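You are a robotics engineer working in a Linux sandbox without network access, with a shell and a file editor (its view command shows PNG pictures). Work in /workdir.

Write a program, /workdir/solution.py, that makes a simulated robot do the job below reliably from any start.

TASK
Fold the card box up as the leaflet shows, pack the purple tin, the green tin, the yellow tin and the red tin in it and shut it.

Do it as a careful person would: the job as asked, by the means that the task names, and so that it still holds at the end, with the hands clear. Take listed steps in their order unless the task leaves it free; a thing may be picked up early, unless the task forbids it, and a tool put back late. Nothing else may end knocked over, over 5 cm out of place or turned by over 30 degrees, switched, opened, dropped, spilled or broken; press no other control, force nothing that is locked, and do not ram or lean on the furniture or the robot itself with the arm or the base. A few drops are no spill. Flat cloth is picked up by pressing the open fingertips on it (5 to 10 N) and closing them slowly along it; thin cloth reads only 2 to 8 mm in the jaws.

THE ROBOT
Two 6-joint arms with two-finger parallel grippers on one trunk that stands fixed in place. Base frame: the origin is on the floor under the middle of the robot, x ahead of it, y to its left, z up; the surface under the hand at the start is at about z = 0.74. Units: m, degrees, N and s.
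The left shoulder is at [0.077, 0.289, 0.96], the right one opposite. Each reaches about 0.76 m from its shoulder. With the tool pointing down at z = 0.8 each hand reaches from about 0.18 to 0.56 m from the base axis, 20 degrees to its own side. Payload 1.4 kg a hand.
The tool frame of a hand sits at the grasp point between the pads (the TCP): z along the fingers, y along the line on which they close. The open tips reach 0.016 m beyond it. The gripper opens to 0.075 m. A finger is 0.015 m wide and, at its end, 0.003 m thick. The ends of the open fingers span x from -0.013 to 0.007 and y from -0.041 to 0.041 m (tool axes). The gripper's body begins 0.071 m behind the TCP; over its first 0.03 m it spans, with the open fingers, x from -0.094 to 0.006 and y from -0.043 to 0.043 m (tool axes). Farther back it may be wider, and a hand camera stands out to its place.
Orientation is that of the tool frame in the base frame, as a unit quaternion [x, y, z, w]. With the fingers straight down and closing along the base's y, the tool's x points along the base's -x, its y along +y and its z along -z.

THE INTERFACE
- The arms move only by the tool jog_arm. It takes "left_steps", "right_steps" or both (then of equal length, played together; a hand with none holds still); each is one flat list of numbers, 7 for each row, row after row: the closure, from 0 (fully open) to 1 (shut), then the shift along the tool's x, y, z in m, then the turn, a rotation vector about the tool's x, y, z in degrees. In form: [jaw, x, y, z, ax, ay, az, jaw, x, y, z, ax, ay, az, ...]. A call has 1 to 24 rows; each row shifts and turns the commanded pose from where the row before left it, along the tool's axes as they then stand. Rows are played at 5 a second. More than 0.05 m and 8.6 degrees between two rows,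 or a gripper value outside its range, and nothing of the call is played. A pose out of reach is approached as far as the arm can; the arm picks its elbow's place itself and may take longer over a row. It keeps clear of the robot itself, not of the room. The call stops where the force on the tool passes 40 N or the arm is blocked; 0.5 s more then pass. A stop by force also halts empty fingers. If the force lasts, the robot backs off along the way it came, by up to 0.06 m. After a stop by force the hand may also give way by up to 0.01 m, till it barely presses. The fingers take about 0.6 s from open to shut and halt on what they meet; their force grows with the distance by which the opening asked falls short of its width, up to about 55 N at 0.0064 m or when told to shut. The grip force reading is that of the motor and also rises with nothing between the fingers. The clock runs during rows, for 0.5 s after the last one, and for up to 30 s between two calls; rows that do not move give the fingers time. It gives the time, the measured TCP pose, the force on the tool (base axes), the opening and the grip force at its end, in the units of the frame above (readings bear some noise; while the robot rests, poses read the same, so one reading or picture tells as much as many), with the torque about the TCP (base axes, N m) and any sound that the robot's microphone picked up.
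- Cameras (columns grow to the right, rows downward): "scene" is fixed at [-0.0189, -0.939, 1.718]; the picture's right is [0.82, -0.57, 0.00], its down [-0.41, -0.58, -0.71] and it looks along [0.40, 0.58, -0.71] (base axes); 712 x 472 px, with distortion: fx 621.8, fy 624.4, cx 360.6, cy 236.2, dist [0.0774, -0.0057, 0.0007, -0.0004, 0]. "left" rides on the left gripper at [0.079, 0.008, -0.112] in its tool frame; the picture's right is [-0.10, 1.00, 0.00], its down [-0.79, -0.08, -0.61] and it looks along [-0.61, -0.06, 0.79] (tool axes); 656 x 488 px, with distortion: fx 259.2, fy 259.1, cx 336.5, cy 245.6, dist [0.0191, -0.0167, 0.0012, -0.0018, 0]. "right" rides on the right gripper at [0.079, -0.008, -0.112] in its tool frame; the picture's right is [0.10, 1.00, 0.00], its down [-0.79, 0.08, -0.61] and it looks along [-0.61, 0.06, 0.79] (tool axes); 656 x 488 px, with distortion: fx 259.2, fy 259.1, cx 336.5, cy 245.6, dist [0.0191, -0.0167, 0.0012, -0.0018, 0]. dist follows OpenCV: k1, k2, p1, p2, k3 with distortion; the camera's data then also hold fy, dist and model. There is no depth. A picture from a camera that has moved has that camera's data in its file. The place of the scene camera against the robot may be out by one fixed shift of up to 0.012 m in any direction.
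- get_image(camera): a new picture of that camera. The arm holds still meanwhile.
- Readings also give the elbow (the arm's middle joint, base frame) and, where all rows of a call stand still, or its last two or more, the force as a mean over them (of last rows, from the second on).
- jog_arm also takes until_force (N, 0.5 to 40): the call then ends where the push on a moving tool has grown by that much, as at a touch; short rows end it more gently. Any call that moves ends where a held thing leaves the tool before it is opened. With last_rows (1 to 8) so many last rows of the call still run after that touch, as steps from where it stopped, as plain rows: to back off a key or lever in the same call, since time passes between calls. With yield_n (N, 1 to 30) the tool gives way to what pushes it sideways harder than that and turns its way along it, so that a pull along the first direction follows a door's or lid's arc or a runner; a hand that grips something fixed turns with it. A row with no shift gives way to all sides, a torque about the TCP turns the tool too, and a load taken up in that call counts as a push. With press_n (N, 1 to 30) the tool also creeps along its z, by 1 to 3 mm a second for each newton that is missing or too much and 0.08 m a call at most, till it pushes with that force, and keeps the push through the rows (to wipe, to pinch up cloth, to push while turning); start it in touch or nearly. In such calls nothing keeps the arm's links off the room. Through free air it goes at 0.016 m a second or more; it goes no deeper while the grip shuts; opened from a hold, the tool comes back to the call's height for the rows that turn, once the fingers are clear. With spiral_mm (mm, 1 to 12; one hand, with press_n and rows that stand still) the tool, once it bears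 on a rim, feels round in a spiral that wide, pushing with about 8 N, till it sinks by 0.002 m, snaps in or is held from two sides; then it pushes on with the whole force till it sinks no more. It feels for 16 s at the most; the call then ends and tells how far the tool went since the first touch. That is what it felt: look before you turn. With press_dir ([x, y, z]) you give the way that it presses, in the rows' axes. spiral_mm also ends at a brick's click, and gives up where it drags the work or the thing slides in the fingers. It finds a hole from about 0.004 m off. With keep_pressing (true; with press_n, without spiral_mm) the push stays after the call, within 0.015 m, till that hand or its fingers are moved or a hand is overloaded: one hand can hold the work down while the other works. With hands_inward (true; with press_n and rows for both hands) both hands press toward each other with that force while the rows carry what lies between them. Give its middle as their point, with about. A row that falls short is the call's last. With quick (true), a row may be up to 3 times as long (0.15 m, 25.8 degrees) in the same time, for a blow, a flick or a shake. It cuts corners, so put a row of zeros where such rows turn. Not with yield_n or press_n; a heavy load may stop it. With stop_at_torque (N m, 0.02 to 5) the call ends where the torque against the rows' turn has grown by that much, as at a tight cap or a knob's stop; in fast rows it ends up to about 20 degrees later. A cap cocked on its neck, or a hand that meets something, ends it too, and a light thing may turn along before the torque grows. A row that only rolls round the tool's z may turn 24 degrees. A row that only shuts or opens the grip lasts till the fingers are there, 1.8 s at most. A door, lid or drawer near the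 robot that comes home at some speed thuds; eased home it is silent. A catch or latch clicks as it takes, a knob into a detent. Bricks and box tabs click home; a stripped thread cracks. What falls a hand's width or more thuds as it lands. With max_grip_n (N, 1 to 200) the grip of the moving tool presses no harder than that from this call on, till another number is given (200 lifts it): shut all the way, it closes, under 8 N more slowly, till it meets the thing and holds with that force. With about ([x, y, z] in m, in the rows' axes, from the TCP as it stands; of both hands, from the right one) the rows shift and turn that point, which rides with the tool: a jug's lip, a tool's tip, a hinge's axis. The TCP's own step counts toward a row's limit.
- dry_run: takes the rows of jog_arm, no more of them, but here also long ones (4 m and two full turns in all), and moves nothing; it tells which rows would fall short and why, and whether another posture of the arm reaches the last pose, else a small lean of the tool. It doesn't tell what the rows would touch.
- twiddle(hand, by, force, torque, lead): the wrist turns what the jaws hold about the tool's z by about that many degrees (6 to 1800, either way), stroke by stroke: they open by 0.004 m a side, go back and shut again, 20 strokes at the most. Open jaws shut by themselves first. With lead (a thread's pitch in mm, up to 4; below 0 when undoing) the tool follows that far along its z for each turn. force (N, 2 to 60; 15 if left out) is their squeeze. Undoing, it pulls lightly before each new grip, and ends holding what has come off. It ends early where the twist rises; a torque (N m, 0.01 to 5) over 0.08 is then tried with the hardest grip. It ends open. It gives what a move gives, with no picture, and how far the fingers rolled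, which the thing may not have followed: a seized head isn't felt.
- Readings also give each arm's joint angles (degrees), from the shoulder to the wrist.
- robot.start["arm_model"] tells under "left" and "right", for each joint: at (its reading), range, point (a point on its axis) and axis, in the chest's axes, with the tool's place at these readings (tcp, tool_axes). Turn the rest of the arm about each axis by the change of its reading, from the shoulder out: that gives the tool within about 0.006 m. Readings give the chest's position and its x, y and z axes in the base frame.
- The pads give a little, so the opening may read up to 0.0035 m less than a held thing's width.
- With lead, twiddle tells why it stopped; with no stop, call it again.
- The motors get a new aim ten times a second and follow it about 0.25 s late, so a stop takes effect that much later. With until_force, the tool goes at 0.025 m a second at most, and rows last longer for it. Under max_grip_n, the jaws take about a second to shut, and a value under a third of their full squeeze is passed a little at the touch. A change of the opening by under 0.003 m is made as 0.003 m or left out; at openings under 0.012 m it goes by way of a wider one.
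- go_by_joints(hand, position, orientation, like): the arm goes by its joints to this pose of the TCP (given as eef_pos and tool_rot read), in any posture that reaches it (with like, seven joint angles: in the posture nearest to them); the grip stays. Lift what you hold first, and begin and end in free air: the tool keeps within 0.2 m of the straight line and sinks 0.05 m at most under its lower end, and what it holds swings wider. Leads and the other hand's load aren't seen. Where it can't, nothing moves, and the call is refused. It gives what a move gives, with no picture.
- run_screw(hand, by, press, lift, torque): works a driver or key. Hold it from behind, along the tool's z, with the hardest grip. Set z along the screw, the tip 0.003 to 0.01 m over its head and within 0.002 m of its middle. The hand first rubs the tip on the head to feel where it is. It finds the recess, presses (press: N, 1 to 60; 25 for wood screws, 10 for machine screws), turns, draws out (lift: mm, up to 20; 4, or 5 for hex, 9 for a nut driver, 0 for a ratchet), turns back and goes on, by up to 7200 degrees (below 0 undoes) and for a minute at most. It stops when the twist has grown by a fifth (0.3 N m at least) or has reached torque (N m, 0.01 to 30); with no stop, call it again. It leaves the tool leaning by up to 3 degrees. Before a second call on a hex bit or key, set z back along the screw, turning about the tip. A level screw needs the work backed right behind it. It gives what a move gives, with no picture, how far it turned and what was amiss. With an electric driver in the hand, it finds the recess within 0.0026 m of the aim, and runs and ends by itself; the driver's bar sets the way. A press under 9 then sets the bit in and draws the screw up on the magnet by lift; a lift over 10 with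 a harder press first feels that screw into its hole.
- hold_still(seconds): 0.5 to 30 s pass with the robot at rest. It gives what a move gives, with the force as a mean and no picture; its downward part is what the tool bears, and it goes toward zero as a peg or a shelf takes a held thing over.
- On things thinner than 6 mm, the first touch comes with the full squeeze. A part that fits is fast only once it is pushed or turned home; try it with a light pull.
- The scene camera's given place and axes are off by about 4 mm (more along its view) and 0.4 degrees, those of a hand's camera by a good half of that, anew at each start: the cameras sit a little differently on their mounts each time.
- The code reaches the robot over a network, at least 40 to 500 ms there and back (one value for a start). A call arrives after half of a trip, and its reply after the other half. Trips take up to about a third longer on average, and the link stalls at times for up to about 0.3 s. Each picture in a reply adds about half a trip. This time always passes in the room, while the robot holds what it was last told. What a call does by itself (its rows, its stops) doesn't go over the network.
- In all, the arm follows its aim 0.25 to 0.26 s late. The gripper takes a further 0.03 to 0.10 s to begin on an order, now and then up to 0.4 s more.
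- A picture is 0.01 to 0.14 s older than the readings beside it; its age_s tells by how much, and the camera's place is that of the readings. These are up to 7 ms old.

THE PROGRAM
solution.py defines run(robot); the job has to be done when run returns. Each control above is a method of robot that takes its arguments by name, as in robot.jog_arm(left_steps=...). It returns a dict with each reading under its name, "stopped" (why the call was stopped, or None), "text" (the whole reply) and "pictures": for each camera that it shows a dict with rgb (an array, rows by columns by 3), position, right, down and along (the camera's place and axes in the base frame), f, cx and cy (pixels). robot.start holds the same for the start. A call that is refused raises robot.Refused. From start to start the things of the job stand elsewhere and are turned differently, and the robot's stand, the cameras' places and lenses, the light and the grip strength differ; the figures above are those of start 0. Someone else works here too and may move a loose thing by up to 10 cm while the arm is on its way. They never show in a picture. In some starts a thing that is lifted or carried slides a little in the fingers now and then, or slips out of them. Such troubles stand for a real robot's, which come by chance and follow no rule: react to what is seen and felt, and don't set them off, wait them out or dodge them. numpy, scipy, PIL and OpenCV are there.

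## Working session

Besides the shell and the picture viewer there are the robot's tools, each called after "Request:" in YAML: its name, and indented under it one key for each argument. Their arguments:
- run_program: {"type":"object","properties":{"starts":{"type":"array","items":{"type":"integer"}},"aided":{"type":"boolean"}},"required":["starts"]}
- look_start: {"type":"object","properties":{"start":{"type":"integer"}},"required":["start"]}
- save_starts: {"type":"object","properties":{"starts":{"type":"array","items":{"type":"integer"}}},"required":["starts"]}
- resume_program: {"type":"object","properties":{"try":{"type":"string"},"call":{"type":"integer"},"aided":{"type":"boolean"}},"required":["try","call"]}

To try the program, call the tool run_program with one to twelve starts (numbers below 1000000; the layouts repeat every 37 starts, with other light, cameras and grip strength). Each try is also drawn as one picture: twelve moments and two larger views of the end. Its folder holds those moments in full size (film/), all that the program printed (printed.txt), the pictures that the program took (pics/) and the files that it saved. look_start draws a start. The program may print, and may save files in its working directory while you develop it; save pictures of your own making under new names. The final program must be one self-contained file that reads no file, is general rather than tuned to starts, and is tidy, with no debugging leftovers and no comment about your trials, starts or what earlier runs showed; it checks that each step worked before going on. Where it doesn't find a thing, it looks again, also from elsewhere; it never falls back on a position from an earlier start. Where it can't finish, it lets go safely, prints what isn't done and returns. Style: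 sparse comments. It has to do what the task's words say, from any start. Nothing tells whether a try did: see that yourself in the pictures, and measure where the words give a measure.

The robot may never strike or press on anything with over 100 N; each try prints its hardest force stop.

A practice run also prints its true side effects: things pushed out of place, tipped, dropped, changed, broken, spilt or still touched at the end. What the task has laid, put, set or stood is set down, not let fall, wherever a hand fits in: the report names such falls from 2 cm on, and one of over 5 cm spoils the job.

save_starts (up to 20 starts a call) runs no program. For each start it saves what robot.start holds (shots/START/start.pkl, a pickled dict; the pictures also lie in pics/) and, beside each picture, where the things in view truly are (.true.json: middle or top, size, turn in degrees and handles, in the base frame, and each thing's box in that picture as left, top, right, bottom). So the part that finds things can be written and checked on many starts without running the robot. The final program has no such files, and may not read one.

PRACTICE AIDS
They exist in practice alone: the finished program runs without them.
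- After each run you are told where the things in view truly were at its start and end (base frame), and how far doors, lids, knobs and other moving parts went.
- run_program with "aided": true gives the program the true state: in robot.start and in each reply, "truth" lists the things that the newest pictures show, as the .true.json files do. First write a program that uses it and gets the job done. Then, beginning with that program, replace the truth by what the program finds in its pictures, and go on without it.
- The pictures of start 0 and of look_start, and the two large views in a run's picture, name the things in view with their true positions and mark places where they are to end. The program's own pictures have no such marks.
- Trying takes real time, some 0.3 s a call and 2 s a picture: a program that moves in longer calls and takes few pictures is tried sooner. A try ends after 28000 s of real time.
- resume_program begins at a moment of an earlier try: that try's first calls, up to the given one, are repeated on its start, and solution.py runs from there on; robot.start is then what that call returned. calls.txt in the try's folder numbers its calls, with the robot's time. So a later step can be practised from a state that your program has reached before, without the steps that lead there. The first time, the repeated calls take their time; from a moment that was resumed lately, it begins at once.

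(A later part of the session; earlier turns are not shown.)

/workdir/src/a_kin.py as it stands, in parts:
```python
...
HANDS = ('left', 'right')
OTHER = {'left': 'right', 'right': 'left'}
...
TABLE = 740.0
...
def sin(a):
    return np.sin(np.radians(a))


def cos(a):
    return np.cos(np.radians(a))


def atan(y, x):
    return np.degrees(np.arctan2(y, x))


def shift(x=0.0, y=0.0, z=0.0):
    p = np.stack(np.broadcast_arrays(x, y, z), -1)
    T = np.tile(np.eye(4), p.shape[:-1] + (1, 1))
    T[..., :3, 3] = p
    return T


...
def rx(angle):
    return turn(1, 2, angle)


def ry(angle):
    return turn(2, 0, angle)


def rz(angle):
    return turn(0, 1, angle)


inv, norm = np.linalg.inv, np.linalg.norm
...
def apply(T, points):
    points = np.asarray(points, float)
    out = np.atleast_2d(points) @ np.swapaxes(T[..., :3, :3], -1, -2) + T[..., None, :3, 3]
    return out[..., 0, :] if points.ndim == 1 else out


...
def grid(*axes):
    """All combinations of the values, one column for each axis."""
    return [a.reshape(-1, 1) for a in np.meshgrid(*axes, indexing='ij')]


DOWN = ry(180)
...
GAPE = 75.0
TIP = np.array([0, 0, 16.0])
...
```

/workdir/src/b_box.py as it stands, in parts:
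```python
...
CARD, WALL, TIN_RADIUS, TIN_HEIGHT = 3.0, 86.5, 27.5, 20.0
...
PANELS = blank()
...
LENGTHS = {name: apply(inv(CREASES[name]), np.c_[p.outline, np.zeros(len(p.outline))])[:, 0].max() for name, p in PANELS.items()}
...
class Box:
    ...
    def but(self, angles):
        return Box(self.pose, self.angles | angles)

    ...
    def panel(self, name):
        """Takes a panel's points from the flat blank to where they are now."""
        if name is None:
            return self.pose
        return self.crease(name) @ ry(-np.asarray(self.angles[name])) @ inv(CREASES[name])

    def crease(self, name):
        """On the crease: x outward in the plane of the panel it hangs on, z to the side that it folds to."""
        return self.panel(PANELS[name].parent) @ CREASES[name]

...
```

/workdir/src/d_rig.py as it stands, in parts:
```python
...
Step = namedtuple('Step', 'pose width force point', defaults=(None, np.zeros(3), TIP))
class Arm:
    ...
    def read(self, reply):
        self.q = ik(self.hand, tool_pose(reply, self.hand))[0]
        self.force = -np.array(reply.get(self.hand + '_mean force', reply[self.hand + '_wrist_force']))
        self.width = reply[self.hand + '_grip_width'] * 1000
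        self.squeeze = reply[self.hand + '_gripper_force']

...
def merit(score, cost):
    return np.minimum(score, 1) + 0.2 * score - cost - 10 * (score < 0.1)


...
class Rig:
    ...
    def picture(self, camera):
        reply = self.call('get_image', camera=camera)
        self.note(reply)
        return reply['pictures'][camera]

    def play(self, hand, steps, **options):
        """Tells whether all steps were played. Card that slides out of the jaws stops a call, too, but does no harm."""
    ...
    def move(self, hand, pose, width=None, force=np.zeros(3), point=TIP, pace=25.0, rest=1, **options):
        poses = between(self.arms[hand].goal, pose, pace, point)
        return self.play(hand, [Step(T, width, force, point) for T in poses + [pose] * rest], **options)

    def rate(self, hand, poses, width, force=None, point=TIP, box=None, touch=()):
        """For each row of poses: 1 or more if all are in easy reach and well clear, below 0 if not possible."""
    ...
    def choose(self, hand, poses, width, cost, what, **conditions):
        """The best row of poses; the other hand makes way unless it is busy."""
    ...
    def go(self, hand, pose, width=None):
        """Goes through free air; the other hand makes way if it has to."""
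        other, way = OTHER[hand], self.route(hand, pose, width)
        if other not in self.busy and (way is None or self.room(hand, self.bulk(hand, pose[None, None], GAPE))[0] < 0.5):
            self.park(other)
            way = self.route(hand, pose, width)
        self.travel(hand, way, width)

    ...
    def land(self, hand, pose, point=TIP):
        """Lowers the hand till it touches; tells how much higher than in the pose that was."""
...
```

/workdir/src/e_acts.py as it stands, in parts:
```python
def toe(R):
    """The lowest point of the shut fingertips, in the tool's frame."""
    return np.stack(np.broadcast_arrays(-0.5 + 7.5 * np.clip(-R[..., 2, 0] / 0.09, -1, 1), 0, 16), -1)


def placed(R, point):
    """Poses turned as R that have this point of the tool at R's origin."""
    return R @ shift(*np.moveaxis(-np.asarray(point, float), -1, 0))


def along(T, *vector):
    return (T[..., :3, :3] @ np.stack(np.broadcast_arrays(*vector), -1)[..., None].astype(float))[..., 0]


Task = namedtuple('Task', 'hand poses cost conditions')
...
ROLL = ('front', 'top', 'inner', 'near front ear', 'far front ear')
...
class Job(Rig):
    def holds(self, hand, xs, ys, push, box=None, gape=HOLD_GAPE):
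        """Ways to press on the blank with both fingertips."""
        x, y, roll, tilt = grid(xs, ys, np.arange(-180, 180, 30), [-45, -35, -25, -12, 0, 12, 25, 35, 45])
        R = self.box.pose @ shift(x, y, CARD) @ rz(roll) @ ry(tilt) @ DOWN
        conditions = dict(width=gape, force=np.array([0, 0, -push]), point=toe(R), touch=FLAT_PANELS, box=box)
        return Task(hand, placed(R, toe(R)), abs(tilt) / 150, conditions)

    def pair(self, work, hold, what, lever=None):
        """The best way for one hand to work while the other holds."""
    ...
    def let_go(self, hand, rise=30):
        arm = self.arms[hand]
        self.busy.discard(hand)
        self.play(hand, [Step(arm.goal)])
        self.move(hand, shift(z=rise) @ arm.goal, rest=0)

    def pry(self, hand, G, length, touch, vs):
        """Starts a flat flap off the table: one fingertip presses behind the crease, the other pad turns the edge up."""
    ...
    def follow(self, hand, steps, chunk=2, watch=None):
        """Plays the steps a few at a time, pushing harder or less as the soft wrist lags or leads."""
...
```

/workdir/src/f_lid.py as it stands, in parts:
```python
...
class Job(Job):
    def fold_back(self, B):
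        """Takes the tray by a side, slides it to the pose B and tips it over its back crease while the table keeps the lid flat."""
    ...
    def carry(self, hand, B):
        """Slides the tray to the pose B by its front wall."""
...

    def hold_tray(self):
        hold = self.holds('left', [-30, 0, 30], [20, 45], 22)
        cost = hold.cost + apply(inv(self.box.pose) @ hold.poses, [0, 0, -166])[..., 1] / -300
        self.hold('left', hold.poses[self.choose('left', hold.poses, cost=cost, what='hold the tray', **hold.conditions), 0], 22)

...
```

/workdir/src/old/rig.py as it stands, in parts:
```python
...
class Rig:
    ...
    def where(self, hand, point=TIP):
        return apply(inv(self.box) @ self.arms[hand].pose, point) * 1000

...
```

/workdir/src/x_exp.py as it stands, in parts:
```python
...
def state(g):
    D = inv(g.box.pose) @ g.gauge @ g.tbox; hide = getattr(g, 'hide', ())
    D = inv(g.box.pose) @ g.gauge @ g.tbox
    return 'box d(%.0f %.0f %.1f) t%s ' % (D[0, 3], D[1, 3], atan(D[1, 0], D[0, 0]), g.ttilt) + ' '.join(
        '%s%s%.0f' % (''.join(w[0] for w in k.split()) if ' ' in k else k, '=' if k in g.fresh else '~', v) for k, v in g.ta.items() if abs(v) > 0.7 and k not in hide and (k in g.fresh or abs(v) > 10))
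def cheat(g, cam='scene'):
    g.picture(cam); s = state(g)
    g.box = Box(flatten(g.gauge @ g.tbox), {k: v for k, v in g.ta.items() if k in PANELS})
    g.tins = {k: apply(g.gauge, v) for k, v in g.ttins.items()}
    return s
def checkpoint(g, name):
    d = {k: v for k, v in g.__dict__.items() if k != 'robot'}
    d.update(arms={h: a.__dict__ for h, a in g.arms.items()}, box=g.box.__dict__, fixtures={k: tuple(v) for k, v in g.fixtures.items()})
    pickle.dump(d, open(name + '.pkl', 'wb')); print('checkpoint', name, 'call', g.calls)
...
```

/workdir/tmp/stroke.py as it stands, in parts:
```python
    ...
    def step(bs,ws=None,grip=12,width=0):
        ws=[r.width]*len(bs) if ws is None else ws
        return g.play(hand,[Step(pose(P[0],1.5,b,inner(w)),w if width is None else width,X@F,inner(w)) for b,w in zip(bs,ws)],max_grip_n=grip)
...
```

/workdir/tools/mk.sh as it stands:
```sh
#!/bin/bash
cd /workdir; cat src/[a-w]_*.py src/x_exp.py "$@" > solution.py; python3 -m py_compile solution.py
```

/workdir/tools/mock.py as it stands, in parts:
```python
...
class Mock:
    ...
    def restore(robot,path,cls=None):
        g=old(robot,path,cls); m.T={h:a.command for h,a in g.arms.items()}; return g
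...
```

Request:
run_program:
  starts: [20,16,38]
  aided: true

```text
start 20: the program ran to its end; ended at 188 s after 106 calls; force stops 0; side effects: none; picture: runs/059_start20/film.png
truly, at the start (base frame, m): card box middle [0.366, -0.117, 0.741], turned -176.0 degrees; purple tin middle [0.248, 0.085, 0.75], turned -77.0 degrees; card box inside top [0.366, -0.119, 0.743], turned -176.0 degrees; green tin middle [0.429, 0.174, 0.75], turned 26.0 degrees; yellow tin middle [0.339, 0.136, 0.75], turned 117.0 degrees; red tin middle [0.51, 0.133, 0.75], turned -87.0 degrees; card box inner wall middle [0.353, 0.052, 0.741], turned to -0.0 degrees (shut 90.0, open 0.0); card box right side middle [0.254, -0.126, 0.741], turned to 0.0 degrees (shut 90.0, open 0.0); card box right front ear middle [0.246, -0.013, 0.741], turned to -0.0 degrees (shut 90.0, open 0.0); card box wall top middle [0.355, 0.023, 0.741], turned to -0.0 degrees (shut 90.0, open 0.0); card box front wall middle [0.357, -0.005, 0.741], turned to -0.0 degrees (shut 90.0, open 0.0); card box right back ear middle [0.262, -0.237, 0.741], turned to 0.0 degrees (shut 90.0, open 0.0); card box left front ear middle [0.469, 0.003, 0.741], turned to -0.0 degrees (shut 90.0, open 0.0); card box back wall middle [0.374, -0.229, 0.741], turned to -0.0 degrees (shut 90.0, open 0.0); card box left side middle [0.478, -0.109, 0.741], turned to 0.0 degrees (shut 90.0, open 0.0); card box left back ear middle [0.486, -0.221, 0.741], turned to 0.0 degrees (shut 90.0, open 0.0)
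truly, at the end (base frame, m): card box middle [0.366, -0.117, 0.742], turned -176.0 degrees; purple tin middle [0.247, 0.085, 0.75], turned -77.0 degrees; card box inside top [0.366, -0.118, 0.743], turned -176.0 degrees; green tin middle [0.429, 0.174, 0.75], turned 26.0 degrees; yellow tin middle [0.339, 0.136, 0.75], turned 117.0 degrees; red tin middle [0.51, 0.133, 0.75], turned -87.0 degrees; card box left side middle [0.457, -0.11, 0.767], turned to 79.3 degrees (shut 90.0, open 0.0); card box front wall middle [0.358, -0.005, 0.742], turned to 0.0 degrees (shut 90.0, open 0.0); card box right front ear middle [0.267, -0.011, 0.767], turned to -4.7 degrees (shut 90.0, open 0.0); card box right side middle [0.276, -0.123, 0.767], turned to 83.1 degrees (shut 90.0, open 0.0); card box wall top middle [0.356, 0.024, 0.742], turned to 0.0 degrees (shut 90.0, open 0.0); card box left back ear middle [0.465, -0.222, 0.766], turned to -1.2 degrees (shut 90.0, open 0.0); card box inner wall middle [0.354, 0.053, 0.742], turned to 0.0 degrees (shut 90.0, open 0.0); card box left front ear middle [0.456, 0.001, 0.765], turned to -13.9 degrees (shut 90.0, open 0.0); card box back wall middle [0.373, -0.229, 0.742], turned to 0.0 degrees (shut 90.0, open 0.0); box leaflet middle [0.625, -0.154, 0.873], turned -92.0 degrees
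truly, parts that move: card box inner wall turns from 90 (shut) to 0 (open) degrees: -0 at the start, -0 to -0 on the way, 0 at the end; card box right side turns from 90 (shut) to 0 (open) degrees: 0 at the start, 0 to 142 on the way, 83.1 at the end; card box right front ear turns from 90 (shut) to 0 (open) degrees: -0 at the start, -16.5 to 0.1 on the way, -4.7 at the end; card box wall top turns from 90 (shut) to 0 (open) degrees: -0 at the start, -0 to -0 on the way, 0 at the end; card box front wall turns from 90 (shut) to 0 (open) degrees: -0 at the start, -0 to 0.1 on the way, 0 at the end; card box right back ear turns from 90 (shut) to 0 (open) degrees: 0 at the start, -16.4 to 0 on the way, -4.6 at the end; card box left front ear turns from 90 (shut) to 0 (open) degrees: -0 at the start, -30.1 to -0 on the way, -13.9 at the end; card box back wall turns from 90 (shut) to 0 (open) degrees: -0 at the start, -0 to -0 on the way, 0 at the end
gauge [-5.6 -6.1  0.   0.   0.  -1.6] [array([-1.1, -1.4,  1.1, -1.3, -0.3,  0.2]), array([-1.9, -0.5,  0.4,  2. , -1.3, -5.3])] [array([ 0.08,  0.33, -0.63,  0.06,  0.19, -0.03]), array([ 0.04, -0.13, -0.07,  0.08, -0.13, -0.03])]
  plan start a fold right score 0.79 of 1.00
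  v 0 facing -1 cant 12 most 32
  look 87 [-2.9 -2.  -0.1  0.2  0.8  0.1]
  land right -0.5 F -1.3 -> -5.8 rise 1.5 [0.1 1.7]
   squeeze w 66.2 f 6 [-16.3   0.3   1.2] [  2.   0. -30.] b -1.8 box d(0 2 -0.2) t0 
   32 w 59.6 f 8 [-7.6  5.   9.3] [ -8.  -0. -31.] b 34.9 box d(1 2 -0.1) t0 ns=44
   back w 75.1 f 0 [-9.9 -6.  28.9] [ 0. -0.  2.] b 7.9 box d(-1 1 -0.1) t0 ns=18
  pair fold the near side right work 0.91 hold 1.50 gap 1.35 cost 0.39
  v [50] facing [1] lean [-15] cant [-10] wide [1]
  land left -0.5 F -1.0 -> -5.8 rise 4.8 [ 0.  -0.5]
  hold left [-13.  41.   8.] tilt 0 [ -1.   0. -25.]
   over [-33.4  49.   27.9] [ -7.  -2. -11.] box d(2 1 0.7) t0 ns=142 nfe=-15 nbe=-15
   done [19.7 49.4 70.3] [ 1. -0.  2.] box d(2 1 0.7) t0 ns=83 nfe=-5 nbe=-5
  plan start a fold right score 1.00 of 1.00
  v 0 facing 1 cant 0 most 32
  look 82 [-0.3  4.2 -3.   0.2  0.3  0. ]
  land right -2.5 F -0.9 -> -5.7 rise 1.7 [ 1.  -0.3]
   squeeze w 64.8 f 10 [-19.1  -4.2   2.5] [  0.  -1. -32.] b -3.2 box d(1 -4 -0.0) t0 ns=83 nfe=-5
   32 w 60.3 f 5 [-10.4   4.5   1.8] [-11.  -1. -30.] b 33.3 box d(0 -4 -0.0) t0 ns=83 nfe=-5 nbe=-5 fs=44
   back w 74.7 f 0 [-7.9  1.2 28.2] [ 0. -1.  1.] b 8.1 box d(2 -3 -0.7) t0 ns=83 nfe=-5 nbe=-5 fs=18
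  pair fold the far side right work 0.79 hold 1.24 gap 0.85 cost 0.76
  v [-30] facing [1] lean [-8] cant [10] wide [1]
  land left -0.5 F -1.1 -> -4.8 rise 2.3 [ 0.7 -0.3]
  hold left [-30.  57.   7.] tilt 25 [  1.  -1. -24.]
   over [-17.6 -30.3  24.5] [-10.   1.  -5.] box d(-1 -1 -0.2) t0 ns=83 nfe=-5 nbe=-5 ffe=-30 fs=135 fbe=-2
   done [ 24.9 -29.   68. ] [-1. -1.  0.] box d(-1 -1 -0.2) t0 ns=83 nfe=-5 nbe=-5 ffe=-14 fs=79 fbe=-1
checkpoint sides call 106

start 16: the program ran to its end; ended at 187 s after 97 calls; force stops 0; side effects: none; picture: runs/059_start16/film.png
truly, at the start (base frame, m): card box middle [0.389, -0.022, 0.741], turned 168.0 degrees; purple tin middle [0.276, 0.256, 0.75], turned -160.0 degrees; card box inside top [0.389, -0.023, 0.743], turned 168.0 degrees; green tin middle [0.383, 0.234, 0.75], turned 102.0 degrees; yellow tin middle [0.47, 0.227, 0.75], turned -70.0 degrees; red tin middle [0.569, 0.267, 0.75], turned -89.0 degrees; card box right side middle [0.279, 0.002, 0.741], turned to 0.0 degrees (shut 90.0, open 0.0); card box right front ear middle [0.303, 0.112, 0.741], turned to -0.0 degrees (shut 90.0, open 0.0); card box right back ear middle [0.256, -0.108, 0.741], turned to 0.0 degrees (shut 90.0, open 0.0); card box front wall middle [0.412, 0.088, 0.741], turned to -0.0 degrees (shut 90.0, open 0.0); card box back wall middle [0.366, -0.132, 0.741], turned to -0.0 degrees (shut 90.0, open 0.0); card box wall top middle [0.418, 0.116, 0.741], turned to -0.0 degrees (shut 90.0, open 0.0); card box inner wall middle [0.424, 0.144, 0.741], turned to -0.0 degrees (shut 90.0, open 0.0); card box right lid wing middle [0.243, -0.218, 0.741], turned to 0.0 degrees (shut 90.0, open 0.0); card box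 left side middle [0.499, -0.045, 0.741], turned to 0.0 degrees (shut 90.0, open 0.0); card box lid middle [0.343, -0.236, 0.741], turned to 0.0 degrees (shut 90.0, open 0.0)
truly, at the end (base frame, m): card box middle [0.384, -0.018, 0.742], turned 167.0 degrees; purple tin middle [0.276, 0.256, 0.75], turned -160.0 degrees; card box inside top [0.384, -0.02, 0.743], turned 167.0 degrees; green tin middle [0.383, 0.234, 0.75], turned 102.0 degrees; yellow tin middle [0.47, 0.227, 0.75], turned -70.0 degrees; red tin middle [0.569, 0.267, 0.75], turned -89.0 degrees; card box left side middle [0.48, -0.041, 0.764], turned to 62.4 degrees (shut 90.0, open 0.0); card box front wall middle [0.411, 0.091, 0.742], turned to 0.1 degrees (shut 90.0, open 0.0); card box left back ear middle [0.454, -0.15, 0.764], turned to 0.0 degrees (shut 90.0, open 0.0); card box wall top middle [0.417, 0.119, 0.742], turned to -0.0 degrees (shut 90.0, open 0.0); card box right side middle [0.297, 0.003, 0.767], turned to 82.4 degrees (shut 90.0, open 0.0); card box left front ear middle [0.506, 0.068, 0.764], turned to 0.0 degrees (shut 90.0, open 0.0); card box right front ear middle [0.323, 0.112, 0.767], turned to -0.5 degrees (shut 90.0, open 0.0); card box inner wall middle [0.424, 0.147, 0.742], turned to -0.0 degrees (shut 90.0, open 0.0); card box back wall middle [0.358, -0.128, 0.741], turned to -0.0 degrees (shut 90.0, open 0.0); card box right back ear middle [0.271, -0.106, 0.767], turned to -0.5 degrees (shut 90.0, open 0.0)
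truly, parts that move: card box right side turns from 90 (shut) to 0 (open) degrees: 0 at the start, 0 to 140.7 on the way, 82.4 at the end; card box right front ear turns from 90 (shut) to 0 (open) degrees: -0 at the start, -12.7 to -0 on the way, -0.5 at the end; card box right back ear turns from 90 (shut) to 0 (open) degrees: 0 at the start, -12.7 to 0 on the way, -0.5 at the end; card box front wall turns from 90 (shut) to 0 (open) degrees: -0 at the start, -0 to 0.1 on the way, 0.1 at the end; card box back wall turns from 90 (shut) to 0 (open) degrees: -0 at the start, -0 to -0 on the way, -0 at the end; card box wall top turns from 90 (shut) to 0 (open) degrees: -0 at the start, -0 to -0 on the way, -0 at the end; card box inner wall turns from 90 (shut) to 0 (open) degrees: -0 at the start, -0 to -0 on the way, -0 at the end; card box right lid wing turns from 90 (shut) to 0 (open) degrees: 0 at the start, 0 to 0 on the way, 0 at the end
gauge [-1.3  3.8  0.   0.   0.   0.7] [array([ 1.2, -0.7,  0.3,  1.5,  1.3, -0.2]), array([-0.2, -1.2,  0.5, -0.1, -2.1, -3.3])] [array([ 0.02,  0.11,  0.02, -0.31,  0.23, -0.23]), array([-0.11,  0.  , -0.14,  0.07, -0.04, -0.2 ])]
  plan start a fold right score 1.00 of 1.00
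  v 0 facing -1 cant 0 most 32
  look 88 [-0.3 -2.   0.   0.2  0.6 -0. ]
  land right 3.5 F -1.1 -> -7.2 rise 6.7 [0.7 0.4]
   squeeze w 66.4 f 23 [-15.9   3.2  -0.2] [ -0.  -0. -30.] b -2.1 box d(-2 3 0.1) t0 
   32 w 61.2 f 10 [-11.2   3.7   8.5] [ -3.   3. -31.] b 34.1 box d(-2 3 0.1) t0 ns=46
   back w 75.0 f 0 [-12.5  -0.4  28.3] [0. 0. 1.] b 8.2 box d(-2 3 0.1) t0 ns=20
  pair fold the near side right work 1.50 hold 1.50 gap 1.36 cost 0.61
  v [50] facing [-1] lean [-15] cant [-20] wide [1]
  land left 1.5 F -0.8 -> -5.6 rise 4.0 [ 1.  -0.7]
  hold left [30. 59.  7.] tilt 0 [ -1.   2. -26.]
   over [-24.7  50.1  25.9] [ -9.  -1. -10.] box d(1 0 0.7) t0 ns=140 nfe=-11 nbe=-11
   done [25.  49.1 69.8] [ 0. -0.  1.] box d(1 0 0.7) t0 ns=83
  plan start a fold right score 0.85 of 1.00
  v -30 facing 1 cant 0 most 32
  look 47 [-0.5  3.3 -1.1  0.1  0.1  0. ]
  land right 3.5 F -3.9 -> -9.2 rise 8.9 [ 2.5 -1.3]
   squeeze w 62.8 f 15 [-16.9 -34.6   4. ] [ -0.  -1. -32.] b -3.2 box d(1 -3 -0.0) t0 ns=83
   32 w 58.8 f 9 [-11.8 -30.   -1.2] [ -8.  -0. -29.] b 32.3 box d(0 -3 -0.1) t0 ns=83 fs=42
   back w 74.8 f 0 [-12.8 -33.1  24.5] [-1.  0.  1.] b 7.9 box d(1 -3 -0.6) t0 ns=83 fs=18
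  pair fold the far side right work 1.21 hold 1.50 gap 1.10 cost 0.63
  v [-50] facing [1] lean [-8] cant [35] wide [1]
  land left 1.5 F -1.0 -> -6.5 rise 3.4 [-0.1 -0.9]
  hold left [ 9. 38.  8.] tilt 0 [ -1.  -1. -25.]
   over [-11.  -48.7  31.6] [ -9.   3. -10.] box d(-5 2 -1.4) t0 ns=82 fs=108
   done [ 25.  -52.2  72.2] [-2. -0.  0.] box d(-6 2 -1.5) t0 ns=82 fs=62
checkpoint sides call 97

start 38: the program ran to its end; ended at 178 s after 104 calls; force stops 0; side effects: none; picture: runs/059_start38/film.png
truly, at the start (base frame, m): card box middle [0.372, -0.068, 0.741], turned 170.0 degrees; purple tin middle [0.247, 0.244, 0.75], turned 68.0 degrees; card box inside top [0.372, -0.07, 0.743], turned 170.0 degrees; green tin middle [0.344, 0.269, 0.75], turned -8.0 degrees; yellow tin middle [0.422, 0.243, 0.75], turned -84.0 degrees; red tin middle [0.509, 0.229, 0.75], turned -97.0 degrees; card box right side middle [0.262, -0.049, 0.741], turned to 0.0 degrees (shut 90.0, open 0.0); card box right front ear middle [0.281, 0.061, 0.741], turned to -0.0 degrees (shut 90.0, open 0.0); card box front wall middle [0.392, 0.042, 0.741], turned to -0.0 degrees (shut 90.0, open 0.0); card box right back ear middle [0.243, -0.16, 0.741], turned to 0.0 degrees (shut 90.0, open 0.0); card box wall top middle [0.396, 0.071, 0.741], turned to -0.0 degrees (shut 90.0, open 0.0); card box inner wall middle [0.401, 0.099, 0.741], turned to -0.0 degrees (shut 90.0, open 0.0); card box back wall middle [0.353, -0.179, 0.741], turned to -0.0 degrees (shut 90.0, open 0.0); card box left side middle [0.483, -0.087, 0.741], turned to 0.0 degrees (shut 90.0, open 0.0); card box left front ear middle [0.502, 0.023, 0.741], turned to -0.0 degrees (shut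 90.0, open 0.0); card box right lid wing middle [0.234, -0.27, 0.741], turned to 0.0 degrees (shut 90.0, open 0.0)
truly, at the end (base frame, m): card box middle [0.367, -0.067, 0.742], turned 168.0 degrees; purple tin middle [0.247, 0.244, 0.75], turned 68.0 degrees; card box inside top [0.367, -0.068, 0.743], turned 168.0 degrees; green tin middle [0.344, 0.269, 0.75], turned -8.0 degrees; yellow tin middle [0.422, 0.243, 0.75], turned -84.0 degrees; red tin middle [0.509, 0.229, 0.75], turned -97.0 degrees; card box front wall middle [0.391, 0.043, 0.742], turned to 0.0 degrees (shut 90.0, open 0.0); card box left side middle [0.456, -0.086, 0.767], turned to 79.9 degrees (shut 90.0, open 0.0); card box left back ear middle [0.433, -0.195, 0.767], turned to -0.9 degrees (shut 90.0, open 0.0); card box wall top middle [0.397, 0.071, 0.742], turned to -0.0 degrees (shut 90.0, open 0.0); card box right front ear middle [0.302, 0.062, 0.767], turned to -0.6 degrees (shut 90.0, open 0.0); card box right side middle [0.279, -0.048, 0.767], turned to 81.9 degrees (shut 90.0, open 0.0); card box left front ear middle [0.48, 0.024, 0.767], turned to -0.9 degrees (shut 90.0, open 0.0); card box inner wall middle [0.403, 0.099, 0.742], turned to -0.0 degrees (shut 90.0, open 0.0); card box back wall middle [0.344, -0.176, 0.742], turned to 0.0 degrees (shut 90.0, open 0.0); card box right back ear middle [0.255, -0.157, 0.767], turned to -0.6 degrees (shut 90.0, open 0.0)
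truly, parts that move: card box right side turns from 90 (shut) to 0 (open) degrees: 0 at the start, 0 to 140.6 on the way, 81.9 at the end; card box right front ear turns from 90 (shut) to 0 (open) degrees: -0 at the start, -12.4 to -0 on the way, -0.6 at the end; card box front wall turns from 90 (shut) to 0 (open) degrees: -0 at the start, -0 to -0 on the way, 0 at the end; card box right back ear turns from 90 (shut) to 0 (open) degrees: 0 at the start, -12.4 to 0.1 on the way, -0.6 at the end; card box wall top turns from 90 (shut) to 0 (open) degrees: -0 at the start, -0 to -0 on the way, -0 at the end; card box inner wall turns from 90 (shut) to 0 (open) degrees: -0 at the start, -0 to -0 on the way, -0 at the end; card box back wall turns from 90 (shut) to 0 (open) degrees: -0 at the start, -0 to -0 on the way, 0 at the end; card box left side turns from 90 (shut) to 0 (open) degrees: 0 at the start, 0 to 136.7 on the way, 79.9 at the end
gauge [-11.6   0.6   0.    0.    0.    0. ] [array([ 0.6, -1.3,  1.5,  2. ,  1.8,  4.3]), array([-0.9, -0.8,  1.2,  2. , -2.1,  0.9])] [array([-0.08,  0.1 , -0.29,  0.05,  0.03, -0.25]), array([-0.02, -0.05,  0.12, -0.23,  0.02,  0.01])]
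  plan start a fold right score 1.00 of 1.00
  v -30 facing -1 cant 0 most 32
  look 101 [ 0.6 -1.4  0.3  0.5  0.4 -0.1]
  land right 1.5 F -1.2 -> -5.5 rise 2.7 [ 0.3 -0.1]
   squeeze w 66.0 f 8 [-15.8 -28.3   0.1] [  1.   2. -29.] b -2.2 box d(-2 2 0.2) t0 
   32 w 60.9 f 9 [-11.8 -25.1   6.6] [ -6.   1. -30.] b 33.5 box d(-2 2 0.1) t0 ns=45
   back w 75.0 f 0 [-12.5 -29.9  26.9] [ 1. -0.  2.] b 8.0 box d(-2 2 0.1) t0 ns=19
  pair fold the near side right work 1.07 hold 1.50 gap 0.86 cost 0.67
  v [10] facing [-1] lean [-8] cant [-35] wide [1]
  land left -2.5 F -0.5 -> -5.2 rise 0.8 [-1.7 -0.2]
  hold left [26. 58.  4.] tilt 0 [ -2.   1. -25.]
   over [-30.9   9.6  28.9] [-7. -3. -9.] box d(0 0 0.1) t0 ns=140 nfe=-12 nbe=-11
   done [23.9  8.9 70.2] [1. 0. 2.] box d(0 0 0.6) t0 ns=82
  plan start a fold right score 1.00 of 1.00
  v 0 facing 1 cant 0 most 32
  look 87 [ 1.2  3.9 -0.5 -0.2  0.2 -0.3]
  land right -0.5 F -0.3 -> -6.6 rise 3.3 [ 0.7 -1.7]
   squeeze w 64.5 f 12 [-16.7  -3.7   3.4] [ -1.  -2. -31.] b -3.0 box d(1 -4 -0.2) t0 ns=82
   32 w 60.3 f 8 [-13.9   1.4  -0. ] [ -9.  -2. -30.] b 32.6 box d(-0 -4 -0.3) t0 ns=82 fs=43
   back w 75.0 f 0 [-13.7  -2.7  27. ] [ 0. -1.  1.] b 7.9 box d(1 -4 -0.5) t0 ns=82 fs=18
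  pair fold the far side right work 1.50 hold 1.50 gap 1.74 cost 0.75
  v [-50] facing [1] lean [-8] cant [35] wide [1]
  land left -2.5 F -0.9 -> -4.6 rise 0.9 [-0.3 -1.8]
  hold left [-12.  58.   4.] tilt 0 [ -2.   2. -26.]
   over [-26.9 -50.3  24. ] [-8.  1. -5.] box d(-6 -0 -2.0) t0 ns=82 fs=136 ffe=-4 fbe=-4
   done [ 26.4 -48.7  69.1] [-1.  0.  1.] box d(-6 -0 -2.0) t0 ns=82 fs=80 ffe=-1 fbe=-1
checkpoint sides call 104
```

```bash
cd /workdir
cp src/f_lid.py src/old/f_lid_air.py
python3 - <<'E'
s=open('/workdir/src/f_lid.py').read()
a=s.index('    def hold_tray(self):')
s=s[s.index('LID = ('):a]
s='\n\n'+s+'''    def fold_flap(self, name, most):
        """The right hand starts a flap and sweeps it over while the left one pins the panel that it hangs on."""
        hand, arm, length, parent = 'right', self.arms['right'], LENGTHS[name], PANELS[name].parent
        touch = (name, parent) + tuple(ear for ear, panel in PANELS.items() if panel.parent == name)
        s = np.sign(PANELS[name].hinge[0])
        if self.box.angles[name] < 8:
            self.pry(hand, self.box.crease(name) @ shift(z=-CARD / 2), length, touch, [-20, 0, 20])
            self.box.angles[name] = 19
            cheat(self)
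        rest, high = self.box.angles[name], 0.6 * length

        def face(angle, r=length):
            return np.array([r * cos(angle) + 1.5 * sin(angle), 1.5 + r * sin(angle) - 1.5 * cos(angle)])

        low = np.clip(face(rest)[1] - 16, 2, high)
        under = face(rest)[1] - low
        way = [(face(rest)[0] + 12, low, 0, 0)] + [(face(rest)[0] + 1, low, push, 0) for push in (1, 3, 4.5)]
        way += [(*(face(a) + [2, -under]), 5, 0) for a in np.arange(rest + 6, 75, 6) if face(a)[1] - under < high]
        way += [(u, high, 5, 0) for u in np.arange(way[-1][0] - 7, -0.3 * length, -7)]
        way += [(*face(a, 0.74 * length), 6 * sin(a), -6 * cos(a)) for a in np.linspace(126, most, 2 + int((most - 126) / 10))]
        way = np.array(way)
        G = self.box.crease(name) @ shift(z=-CARD / 2)
        spots = s * np.array([-50, -30, -10]) if parent == 'base' else s * np.array([-25, -5, 15, 30]) if s else [-30, 0, 30]
        v, facing, lean, cant, wide = grid(spots, [-1, 1], [-15, -8, -3, 3, 10], [-20, -10, 0, 10, 20], [0, 1])
        R = ry(-lean) @ rx(cant) @ rz(90 * facing) @ DOWN
        u, z, push, down = way[[0, 3, np.argmin(abs(way[:, 0] - 8)), -1]].T
        gape = wide * np.interp(u, (-30, 0, 35), (14, 35, GAPE))
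        nose = toe(G @ R) + (facing * np.where(wide, -gape / 2, 3))[..., None] * [0, 1, 0]
        conditions = dict(width=gape, force=along(G, -push, 0, -down), point=nose, touch=touch, box=self.box.but({name: np.array([rest, rest, 80, most])}))
        cost = abs(cant) / 100 + (lean + 15) / 60 - 0.15 * wide + 9 * wide * (low - GAPE * sin(lean) < 6)
        work = Task(hand, placed(G @ shift(u, v, z) @ R, nose), cost, conditions)
        if parent == 'base':
            hold = self.holds(OTHER[hand], s * np.array([-30, -10, 10]), [-10, 15, 40, 60], 25)
        else:
            hold = self.holds(OTHER[hand], [-25, 0, 25], [-200, -180, -160], 25)
        spot = apply(inv(G) @ hold.poses[:, 0], TIP)
        i, pose = self.pair(work, hold, 'fold the ' + name, lambda a, b: abs(v[a] - spot[b, 1]) / 200 - spot[b, 0] / 400)
        print('  v', v[i], 'facing', facing[i], 'lean', lean[i], 'cant', cant[i], 'wide', wide[i])
        R, nose, v, facing, wide = R[i, 0], nose[i, 0], v[i, 0], facing[i, 0], wide[i, 0]

        def at(u, z, push=0, down=0):
            gape = wide * np.interp(u, (-30, 0, 35), (14, 35, GAPE))
            point = np.array([nose[0], facing * (-gape / 2 if wide else 3), nose[2]])
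            return Step(placed(G @ shift(u, v, z) @ R, point), gape, along(G, -push, 0, -down), point)

        def log(k, step, bias):
            if k % 6 == 0 or k < 0:
                self.picture(hand); print('  ', k, apply(inv(G) @ step.pose, step.point).round(), apply(inv(G) @ arm.pose, step.point).round(), (G[:3, :3].T @ arm.force).round(), state(self))

        self.go(hand, at(way[0, 0], low + 30).pose, wide * GAPE)
        self.hold(OTHER[hand], pose, 25, along(G, 2, 0, 0))
        steps = [at(*row) for row in way]
        self.play(hand, [at(way[0, 0], low + 12)] + steps[:5])
        bias = self.follow(hand, steps[5:] + steps[-1:] * 2, 2, log)
        log(-1, steps[-1], bias)
        self.play(hand, [at(*row[:2], 0.4 * row[2]) for row in way[:3:-1] if row[0] < 8] + [at(15, high + 3), at(25, 45), at(25, 70)])
        self.let_go(OTHER[hand])
        self.box.angles[name] = 0.58 * most
        log(-2, steps[-1], bias)

    def pack(self, name, x, y):
        """Sets a tin down in the tray."""
        place = self.tins.pop(name)
        ends = np.array([shift(*place) @ rz(atan(self.box.pose[1, 0], self.box.pose[0, 0])), self.box.pose @ shift(x, y, CARD)])
        roll, tilt, spin = grid(np.arange(-180, 180, 15), [-24, -12, 0, 12, 24], np.arange(-90, 91, 30))
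        R = rz(roll + spin * np.array([1, 0])) @ shift(z=9) @ ry(tilt) @ DOWN
        poses, best = ends @ placed(R, TIP), None
        cost = abs(tilt) / 80 + abs(spin) / 400
        scores = {hand: merit(self.rate(hand, poses, np.array([GAPE, 62])), cost[:, 0]) for hand in HANDS}
        hand = max(HANDS, key=lambda hand: scores[hand].max())
        i = self.choose(hand, poses, np.array([GAPE, 62]), cost, 'pack the ' + name)
        arm, (start, end) = self.arms[hand], poses[i]
        print('  roll', roll[i], 'tilt', tilt[i], 'spin', spin[i])
        self.go(hand, shift(z=50) @ start, GAPE)
        self.move(hand, start, pace=12, rest=3)
        self.play(hand, [Step(start, 0)] * 7, max_grip_n=20)
        before = arm.force[2]
        self.move(hand, shift(z=80) @ start, pace=20, rest=3)
        print('  held', arm.width, arm.squeeze, before, arm.force)
        self.go(hand, shift(z=70) @ end)
        self.land(hand, end)
        self.play(hand, [Step(arm.goal, 62)] * 4, max_grip_n=200)
        self.move(hand, shift(z=70) @ end, pace=15, rest=0)
        self.tins[name] = apply(self.box.pose, [x, y, CARD])
'''
open('/workdir/src/f_lid.py','w').write(s)
E
cat > tmp/r.py <<'E'
def run(robot):
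    g=restore(robot,'053_start1/tray.pkl'); g.hide=ROLL+('near side','far side','near back ear','far back ear')
    g.look=lambda hand: None
    g.carry('left',shift(375,25,TABLE)@rz(-2)); print(cheat(g)); checkpoint(g,'moved')
    for name in ('near wing','far wing','tuck'):
        g.box.angles.update(back=0,lid=0)
        g.fold_flap(name,174); print(cheat(g)); del g.look; checkpoint(g,name.split()[0]); g.look=lambda hand: None
E
sed -i "s/g.look=lambda hand: None/Job.look=lambda s,hand: None/; s/ del g.look;//; s/; Job.look=lambda s,hand: None$//" tmp/r.py; cat tmp/r.py
tools/mk.sh tmp/r.py && python3 tools/mock.py 1 2>&1 | grep -i "plan\|pair\|why\|trouble\|Error\| v "
```

```text
def run(robot):
    g=restore(robot,'053_start1/tray.pkl'); g.hide=ROLL+('near side','far side','near back ear','far back ear')
    Job.look=lambda s,hand: None
    g.carry('left',shift(375,25,TABLE)@rz(-2)); print(cheat(g)); checkpoint(g,'moved')
    for name in ('near wing','far wing','tuck'):
        g.box.angles.update(back=0,lid=0)
        g.fold_flap(name,174); print(cheat(g)); checkpoint(g,name.split()[0])
  plan slide the tray left score 1.44 of 1.50
  plan start a fold right score 1.21 of 1.50
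  v 0 facing -1 cant 0 most 32
  pair fold the near wing right work 1.30 hold 1.22 gap 1.22 cost 0.66
  v [25.] facing [1] lean [-15] cant [0] wide [1]
  plan start a fold right score 1.00 of 1.00
  v 0 facing 1 cant 0 most 32
  pair fold the far wing right work 0.90 hold 1.21 gap 0.86 cost 0.69
  v [-25.] facing [-1] lean [-15] cant [20] wide [1]
  plan start a fold right score 1.00 of 1.00
  v -20 facing 1 cant 12 most 32
  pair fold the tuck right work 1.12 hold 1.18 gap 1.14 cost 0.35
  v [-30] facing [1] lean [-15] cant [0] wide [1]
```

Request:
resume_program:
  try: "053_start1"
  call: 311
  aided: true

```text
start 1: the program ran to its end; ended at 714 s after 159 calls; force stops 2, the hardest at 56 N; side effects: none; picture: runs/060_start1/film.png
truly, at the start (base frame, m): card box middle [0.372, -0.068, 0.741], turned 170.0 degrees; purple tin middle [0.247, 0.244, 0.75], turned 68.0 degrees; card box inside top [0.372, -0.07, 0.743], turned 170.0 degrees; green tin middle [0.344, 0.269, 0.75], turned -8.0 degrees; yellow tin middle [0.422, 0.243, 0.75], turned -84.0 degrees; red tin middle [0.509, 0.229, 0.75], turned -97.0 degrees; card box right side middle [0.262, -0.049, 0.741], turned to 0.0 degrees (shut 90.0, open 0.0); card box right front ear middle [0.281, 0.061, 0.741], turned to -0.0 degrees (shut 90.0, open 0.0); card box front wall middle [0.392, 0.042, 0.741], turned to -0.0 degrees (shut 90.0, open 0.0); card box wall top middle [0.396, 0.071, 0.741], turned to -0.0 degrees (shut 90.0, open 0.0); card box right back ear middle [0.243, -0.16, 0.741], turned to 0.0 degrees (shut 90.0, open 0.0); card box inner wall middle [0.401, 0.099, 0.741], turned to -0.0 degrees (shut 90.0, open 0.0); card box back wall middle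 [0.353, -0.179, 0.741], turned to -0.0 degrees (shut 90.0, open 0.0); card box left side middle [0.483, -0.087, 0.741], turned to 0.0 degrees (shut 90.0, open 0.0); card box left front ear middle [0.502, 0.023, 0.741], turned to -0.0 degrees (shut 90.0, open 0.0); card box right lid wing middle [0.234, -0.27, 0.741], turned to 0.0 degrees (shut 90.0, open 0.0)
truly, at the end (base frame, m): card box middle [0.383, 0.013, 0.742], turned 176.0 degrees; purple tin middle [0.247, 0.244, 0.75], turned 68.0 degrees; card box inside top [0.383, 0.011, 0.743], turned 176.0 degrees; green tin middle [0.344, 0.269, 0.75], turned -8.0 degrees; yellow tin middle [0.422, 0.243, 0.75], turned -84.0 degrees; card box back wall middle [0.375, -0.099, 0.742], turned to -0.0 degrees (shut 90.0, open 0.0); card box lid flap middle [0.363, -0.284, 0.762], turned to 98.8 degrees (shut 90.0, open 0.0); card box right back ear middle [0.32, -0.065, 0.766], turned to 93.5 degrees (shut 90.0, open 0.0); card box lid middle [0.368, -0.206, 0.741], turned to 0.0 degrees (shut 90.0, open 0.0); card box right lid wing middle [0.289, -0.204, 0.761], turned to 98.5 degrees (shut 90.0, open 0.0); card box left back ear middle [0.435, -0.073, 0.767], turned to 92.5 degrees (shut 90.0, open 0.0); card box left lid wing middle [0.447, -0.215, 0.761], turned to 98.2 degrees (shut 90.0, open 0.0); card box right side middle [0.297, 0.018, 0.767], turned to 91.4 degrees (shut 90.0, open 0.0); card box left side middle [0.469, 0.007, 0.767], turned to 89.7 degrees (shut 90.0, open 0.0); card box inner wall middle [0.388, 0.092, 0.767], turned to 88.2 degrees (shut 90.0, open 0.0); card box wall top middle [0.388, 0.096, 0.792], turned to 91.0 degrees (shut 90.0, open 0.0)
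truly, parts that move: card box right side turns from 90 (shut) to 0 (open) degrees: 0 at the start, 0 to 91.5 on the way, 91.4 at the end; card box right front ear turns from 90 (shut) to 0 (open) degrees: -0 at the start, -0 to -0 on the way, -0 at the end; card box front wall turns from 90 (shut) to 0 (open) degrees: -0 at the start, -0 to 89.6 on the way, 89.5 at the end; card box wall top turns from 90 (shut) to 0 (open) degrees: -0 at the start, -0 to 92.6 on the way, 91 at the end; card box right back ear turns from 90 (shut) to 0 (open) degrees: 0 at the start, 0 to 93.8 on the way, 93.5 at the end; card box inner wall turns from 90 (shut) to 0 (open) degrees: -0 at the start, -0 to 88.2 on the way, 88.2 at the end; card box back wall turns from 90 (shut) to 0 (open) degrees: -0 at the start, -0.7 to -0 on the way, -0 at the end; card box left side turns from 90 (shut) to 0 (open) degrees: 0 at the start, 0 to 89.8 on the way, 89.7 at the end
nd): the force on the tool passed its limit at 56 N (the readings are from after the stop); the commanded pose is now the measured one
   32 w 31.4 f 0 [-38.1  -3.9   0.6] [ 10.   6. -28.] b 24.9 box d(-5 -1 -1.2) t0 nw=98 fw=19
STOP right stopped in row 5 (right hand): the force on the tool passed its limit at 48 N (the readings are from after the stop); the commanded pose is now the measured one
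   back w 64.0 f 0 [-37.9  -3.3   0.8] [  7.   5. -25.] b 30.7 box d(-4 -0 -1.0) t0 nw=98 fw=19
  pair fold the far wing right work 1.17 hold 1.38 gap 1.12 cost 0.76
  v [-25.] facing [-1] lean [-15] cant [20] wide [1]
  land left -2.5 F -1.5 -> -5.3 rise 2.9 [-0.8 -3.6]
  hold left [   0. -206.    6.] tilt 35 [  1.   0. -25.]
   0 [ 37. -25.  14.] [ 36. -24.   6.] [-10.   1.  -1.] box d(1 -2 0.1) t0 nw=98 fw=29
   6 [  7. -25.  26.] [  4. -23.  23.] [-8.  3. -2.] box d(1 -2 0.1) t0 nw=98 fw=87
   12 [-28. -25.  16.] [-41. -24.  16.] [ 1. -1. -4.] box d(1 -2 0.1) t0 nw=98 fw=162
   -1 [-31. -25.   6.] [-35. -24.   6.] [  3.   1. -10.] box d(1 -2 0.1) t0 nw=98 fw=172
   -2 [-31. -25.   6.] [ -3. -24.  68.] [-2.  0.  1.] box d(1 -2 0.1) t0 nw=98 fw=98
box d(1 -2 0.1) t0 nw=98 fw=98
checkpoint far call 420
  plan start a fold right score 1.00 of 1.00
  v -20 facing 1 cant 12 most 32
  land right -0.5 F -1.6 -> -12.6 rise 0.9 [-4.5 -0.2]
   squeeze w 65.9 f 10 [-18.8 -29.   -0.6] [  2.  -2. -28.] b -1.7 box d(0 -4 -0.0) t0 nw=98 fw=98
   32 w 49.2 f 12 [ -4.2 -26.    5.3] [-11.  -5. -31.] b 37.5 box d(0 -3 -0.1) t0 nw=98 fw=98 tuck=49
   back w 75.1 f 0 [ -4.  -25.3  29.5] [ 1. -0.  3.] b 8.0 box d(0 -4 -0.2) t0 nw=98 fw=98 tuck=22
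  pair fold the tuck right work 1.17 hold 1.17 gap 1.07 cost 0.35
  v [-30] facing [1] lean [-15] cant [0] wide [1]
  land left -0.5 F -0.7 -> -6.9 rise 3.2 [-2.  0.]
  hold left [ -29. -161.    6.] tilt 12 [ -2.   2. -26.]
   0 [ 36. -30.  14.] [ 30. -34.  12.] [-3. -0.  2.] box d(0 0 0.1) t0 nw=98 fw=98 tuck=39
   6 [  8. -30.  26.] [  9. -32.  25.] [-4.  3. -1.] box d(0 0 0.1) t0 nw=98 fw=98 tuck=74
   12 [-26. -30.  21.] [-25. -28.  19.] [-3.  1. -4.] box d(-0 1 0.1) t0 nw=98 fw=98 tuck=148
   18 [-32. -30.   6.] [-31. -28.   8.] [ -5.  -3. -18.] box d(-0 1 0.1) t0 nw=98 fw=98 tuck=172
   -1 [-32. -30.   6.] [-31. -28.   8.] [ -5.  -3. -18.] box d(-0 1 0.1) t0 nw=98 fw=98 tuck=172
   -2 [-32. -30.   6.] [ -2. -31.  74.] [-0.  0.  2.] box d(-0 1 0.1) t0 nw=98 fw=98 tuck=99
box d(-0 1 0.1) t0 nw=98 fw=98 tuck=99
checkpoint tuck call 470
```

```bash
cd /workdir && head -32 runs/060_start1/printed.txt | cut -c1-220; ls runs/060_start1/pics | grep scene.png | tr '\n' ' '
```

```text
  plan slide the tray left score 1.44 of 1.50
box d(5 -3 -0.2) t0 
checkpoint moved call 319
  plan start a fold right score 1.50 of 1.50
  v 0 facing -1 cant 0 most 32
  land right -0.5 F -1.1 -> -10.8 rise 1.0 [-1.9 -0.9]
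   squeeze w 67.0 f 12 [-20.    3.8  -0.1] [  2.   2. -30.] b -2.0 box d(-1 -0 -0.6) t0 
   32 w 7.0 f 0 [-13.1   5.3   6.7] [ -4.  -2. -27.] b 31.3 box d(-2 -0 -0.6) t0 nw=15
   back w 74.7 f 0 [-12.8  -0.4  27.6] [ 0. -1.  2.] b 8.1 box d(-3 -0 -0.7) t0 nw=15
  pair fold the near wing right work 1.35 hold 1.48 gap 1.23 cost 0.66
  v [5.] facing [1] lean [-15] cant [0] wide [1]
  land left -2.5 F -1.2 -> -5.4 rise 1.9 [-1.1  0.2]
  hold left [  24. -165.    5.] tilt 25 [ -2.   1. -26.]
   0 [39.  5. 14.] [37.  6. 15.] [-6.  1.  4.] box d(0 0 0.0) t0 nw=34
   6 [ 9.  5. 26.] [11.  5. 25.] [-8. -1. -2.] box d(0 0 0.0) t0 nw=76
   12 [-25.   5.  21.] [-34.   3.  22.] [-3. -0. -4.] box d(0 0 0.0) t0 nw=151
   18 [-31.   5.   6.] [-33.   2.   8.] [ -3.  -4. -24.] box d(0 0 0.0) t0 nw=172
   -1 [-31.   5.   6.] [-33.   2.   8.] [ -3.  -4. -24.] box d(0 0 0.0) t0 nw=172
   -2 [-31.   5.   6.] [-0.  7. 75.] [ 1. -1.  2.] box d(0 0 0.0) t0 nw=99
box d(0 0 0.0) t0 nw=99
checkpoint near call 370
  plan start a fold right score 1.00 of 1.00
  v 0 facing -1 cant 0 most 32
  land right -2.5 F -1.0 -> -7.7 rise 0.1 [-1.1 -0.2]
   squeeze w 66.2 f 16 [-29.6  -0.2   2. ] [ -1.   1. -31.] b -2.8 box d(1 0 0.1) t0 nw=98
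STOP right stopped in row 4 (right hand): the arm was blocked (hand on something outside); the commanded pose is now the measured one
STOP right stopped in row 6 (right hand): the force on the tool passed its limit at 56 N (the readings are from after the stop); the commanded pose is now the measured one
   32 w 31.4 f 0 [-38.1  -3.9   0.6] [ 10.   6. -28.] b 24.9 box d(-5 -1 -1.2) t0 nw=98 fw=19
STOP right stopped in row 5 (right hand): the force on the tool passed its limit at 48 N (the readings are from after the stop); the commanded pose is now the measured one
   back w 64.0 f 0 [-37.9  -3.3   0.8] [  7.   5. -25.] b 30.7 box d(-4 -0 -1.0) t0 nw=98 fw=19
  pair fold the far wing right work 1.17 hold 1.38 gap 1.12 cost 0.76
  v [-25.] facing [-1] lean [-15] cant [20] wide [1]
364_scene.png 372_scene.png 381_scene.png 389_scene.png 391_scene.png 392_scene.png 424_scene.png 435_scene.png 443_scene.png 445_scene.png 446_scene.png 475_scene.png 485_scene.png 493_scene.png 495_scene.png 496_scene.png 526_scene.png 
```

```bash
cd /workdir
cat > tmp/r.py <<'E'
def run(robot):
    g=restore(robot,'060_start1/tuck.pkl'); g.hide=ROLL+('near side','far side','near back ear','far back ear')
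    g.fold_back(shift(400,0,TABLE)@rz(0)); print(cheat(g)); checkpoint(g,'back')
    for name,x,y in (('purple tin',-37,-38),('green tin',37,-38),('yellow tin',-37,26),('red tin',37,26)):
        g.pack(name,x,y); print(cheat(g))
    checkpoint(g,'packed')
E
tools/mk.sh tmp/r.py && python3 tools/mock.py 1 2>&1 | grep -i "plan\|pair\|why\|trouble\|Error\| v \|roll"
```

```text
  why right 79 top[1]=-0.06 front[1]=0.02 inner[3]=0.08
  why right 59 front[4]=-0.13 top[4]=-0.10 j4[0]=0.04
    raise Trouble(f'found no way for the {hand} hand to {what}')
solution.Trouble: found no way for the right hand to fold the back wall
```

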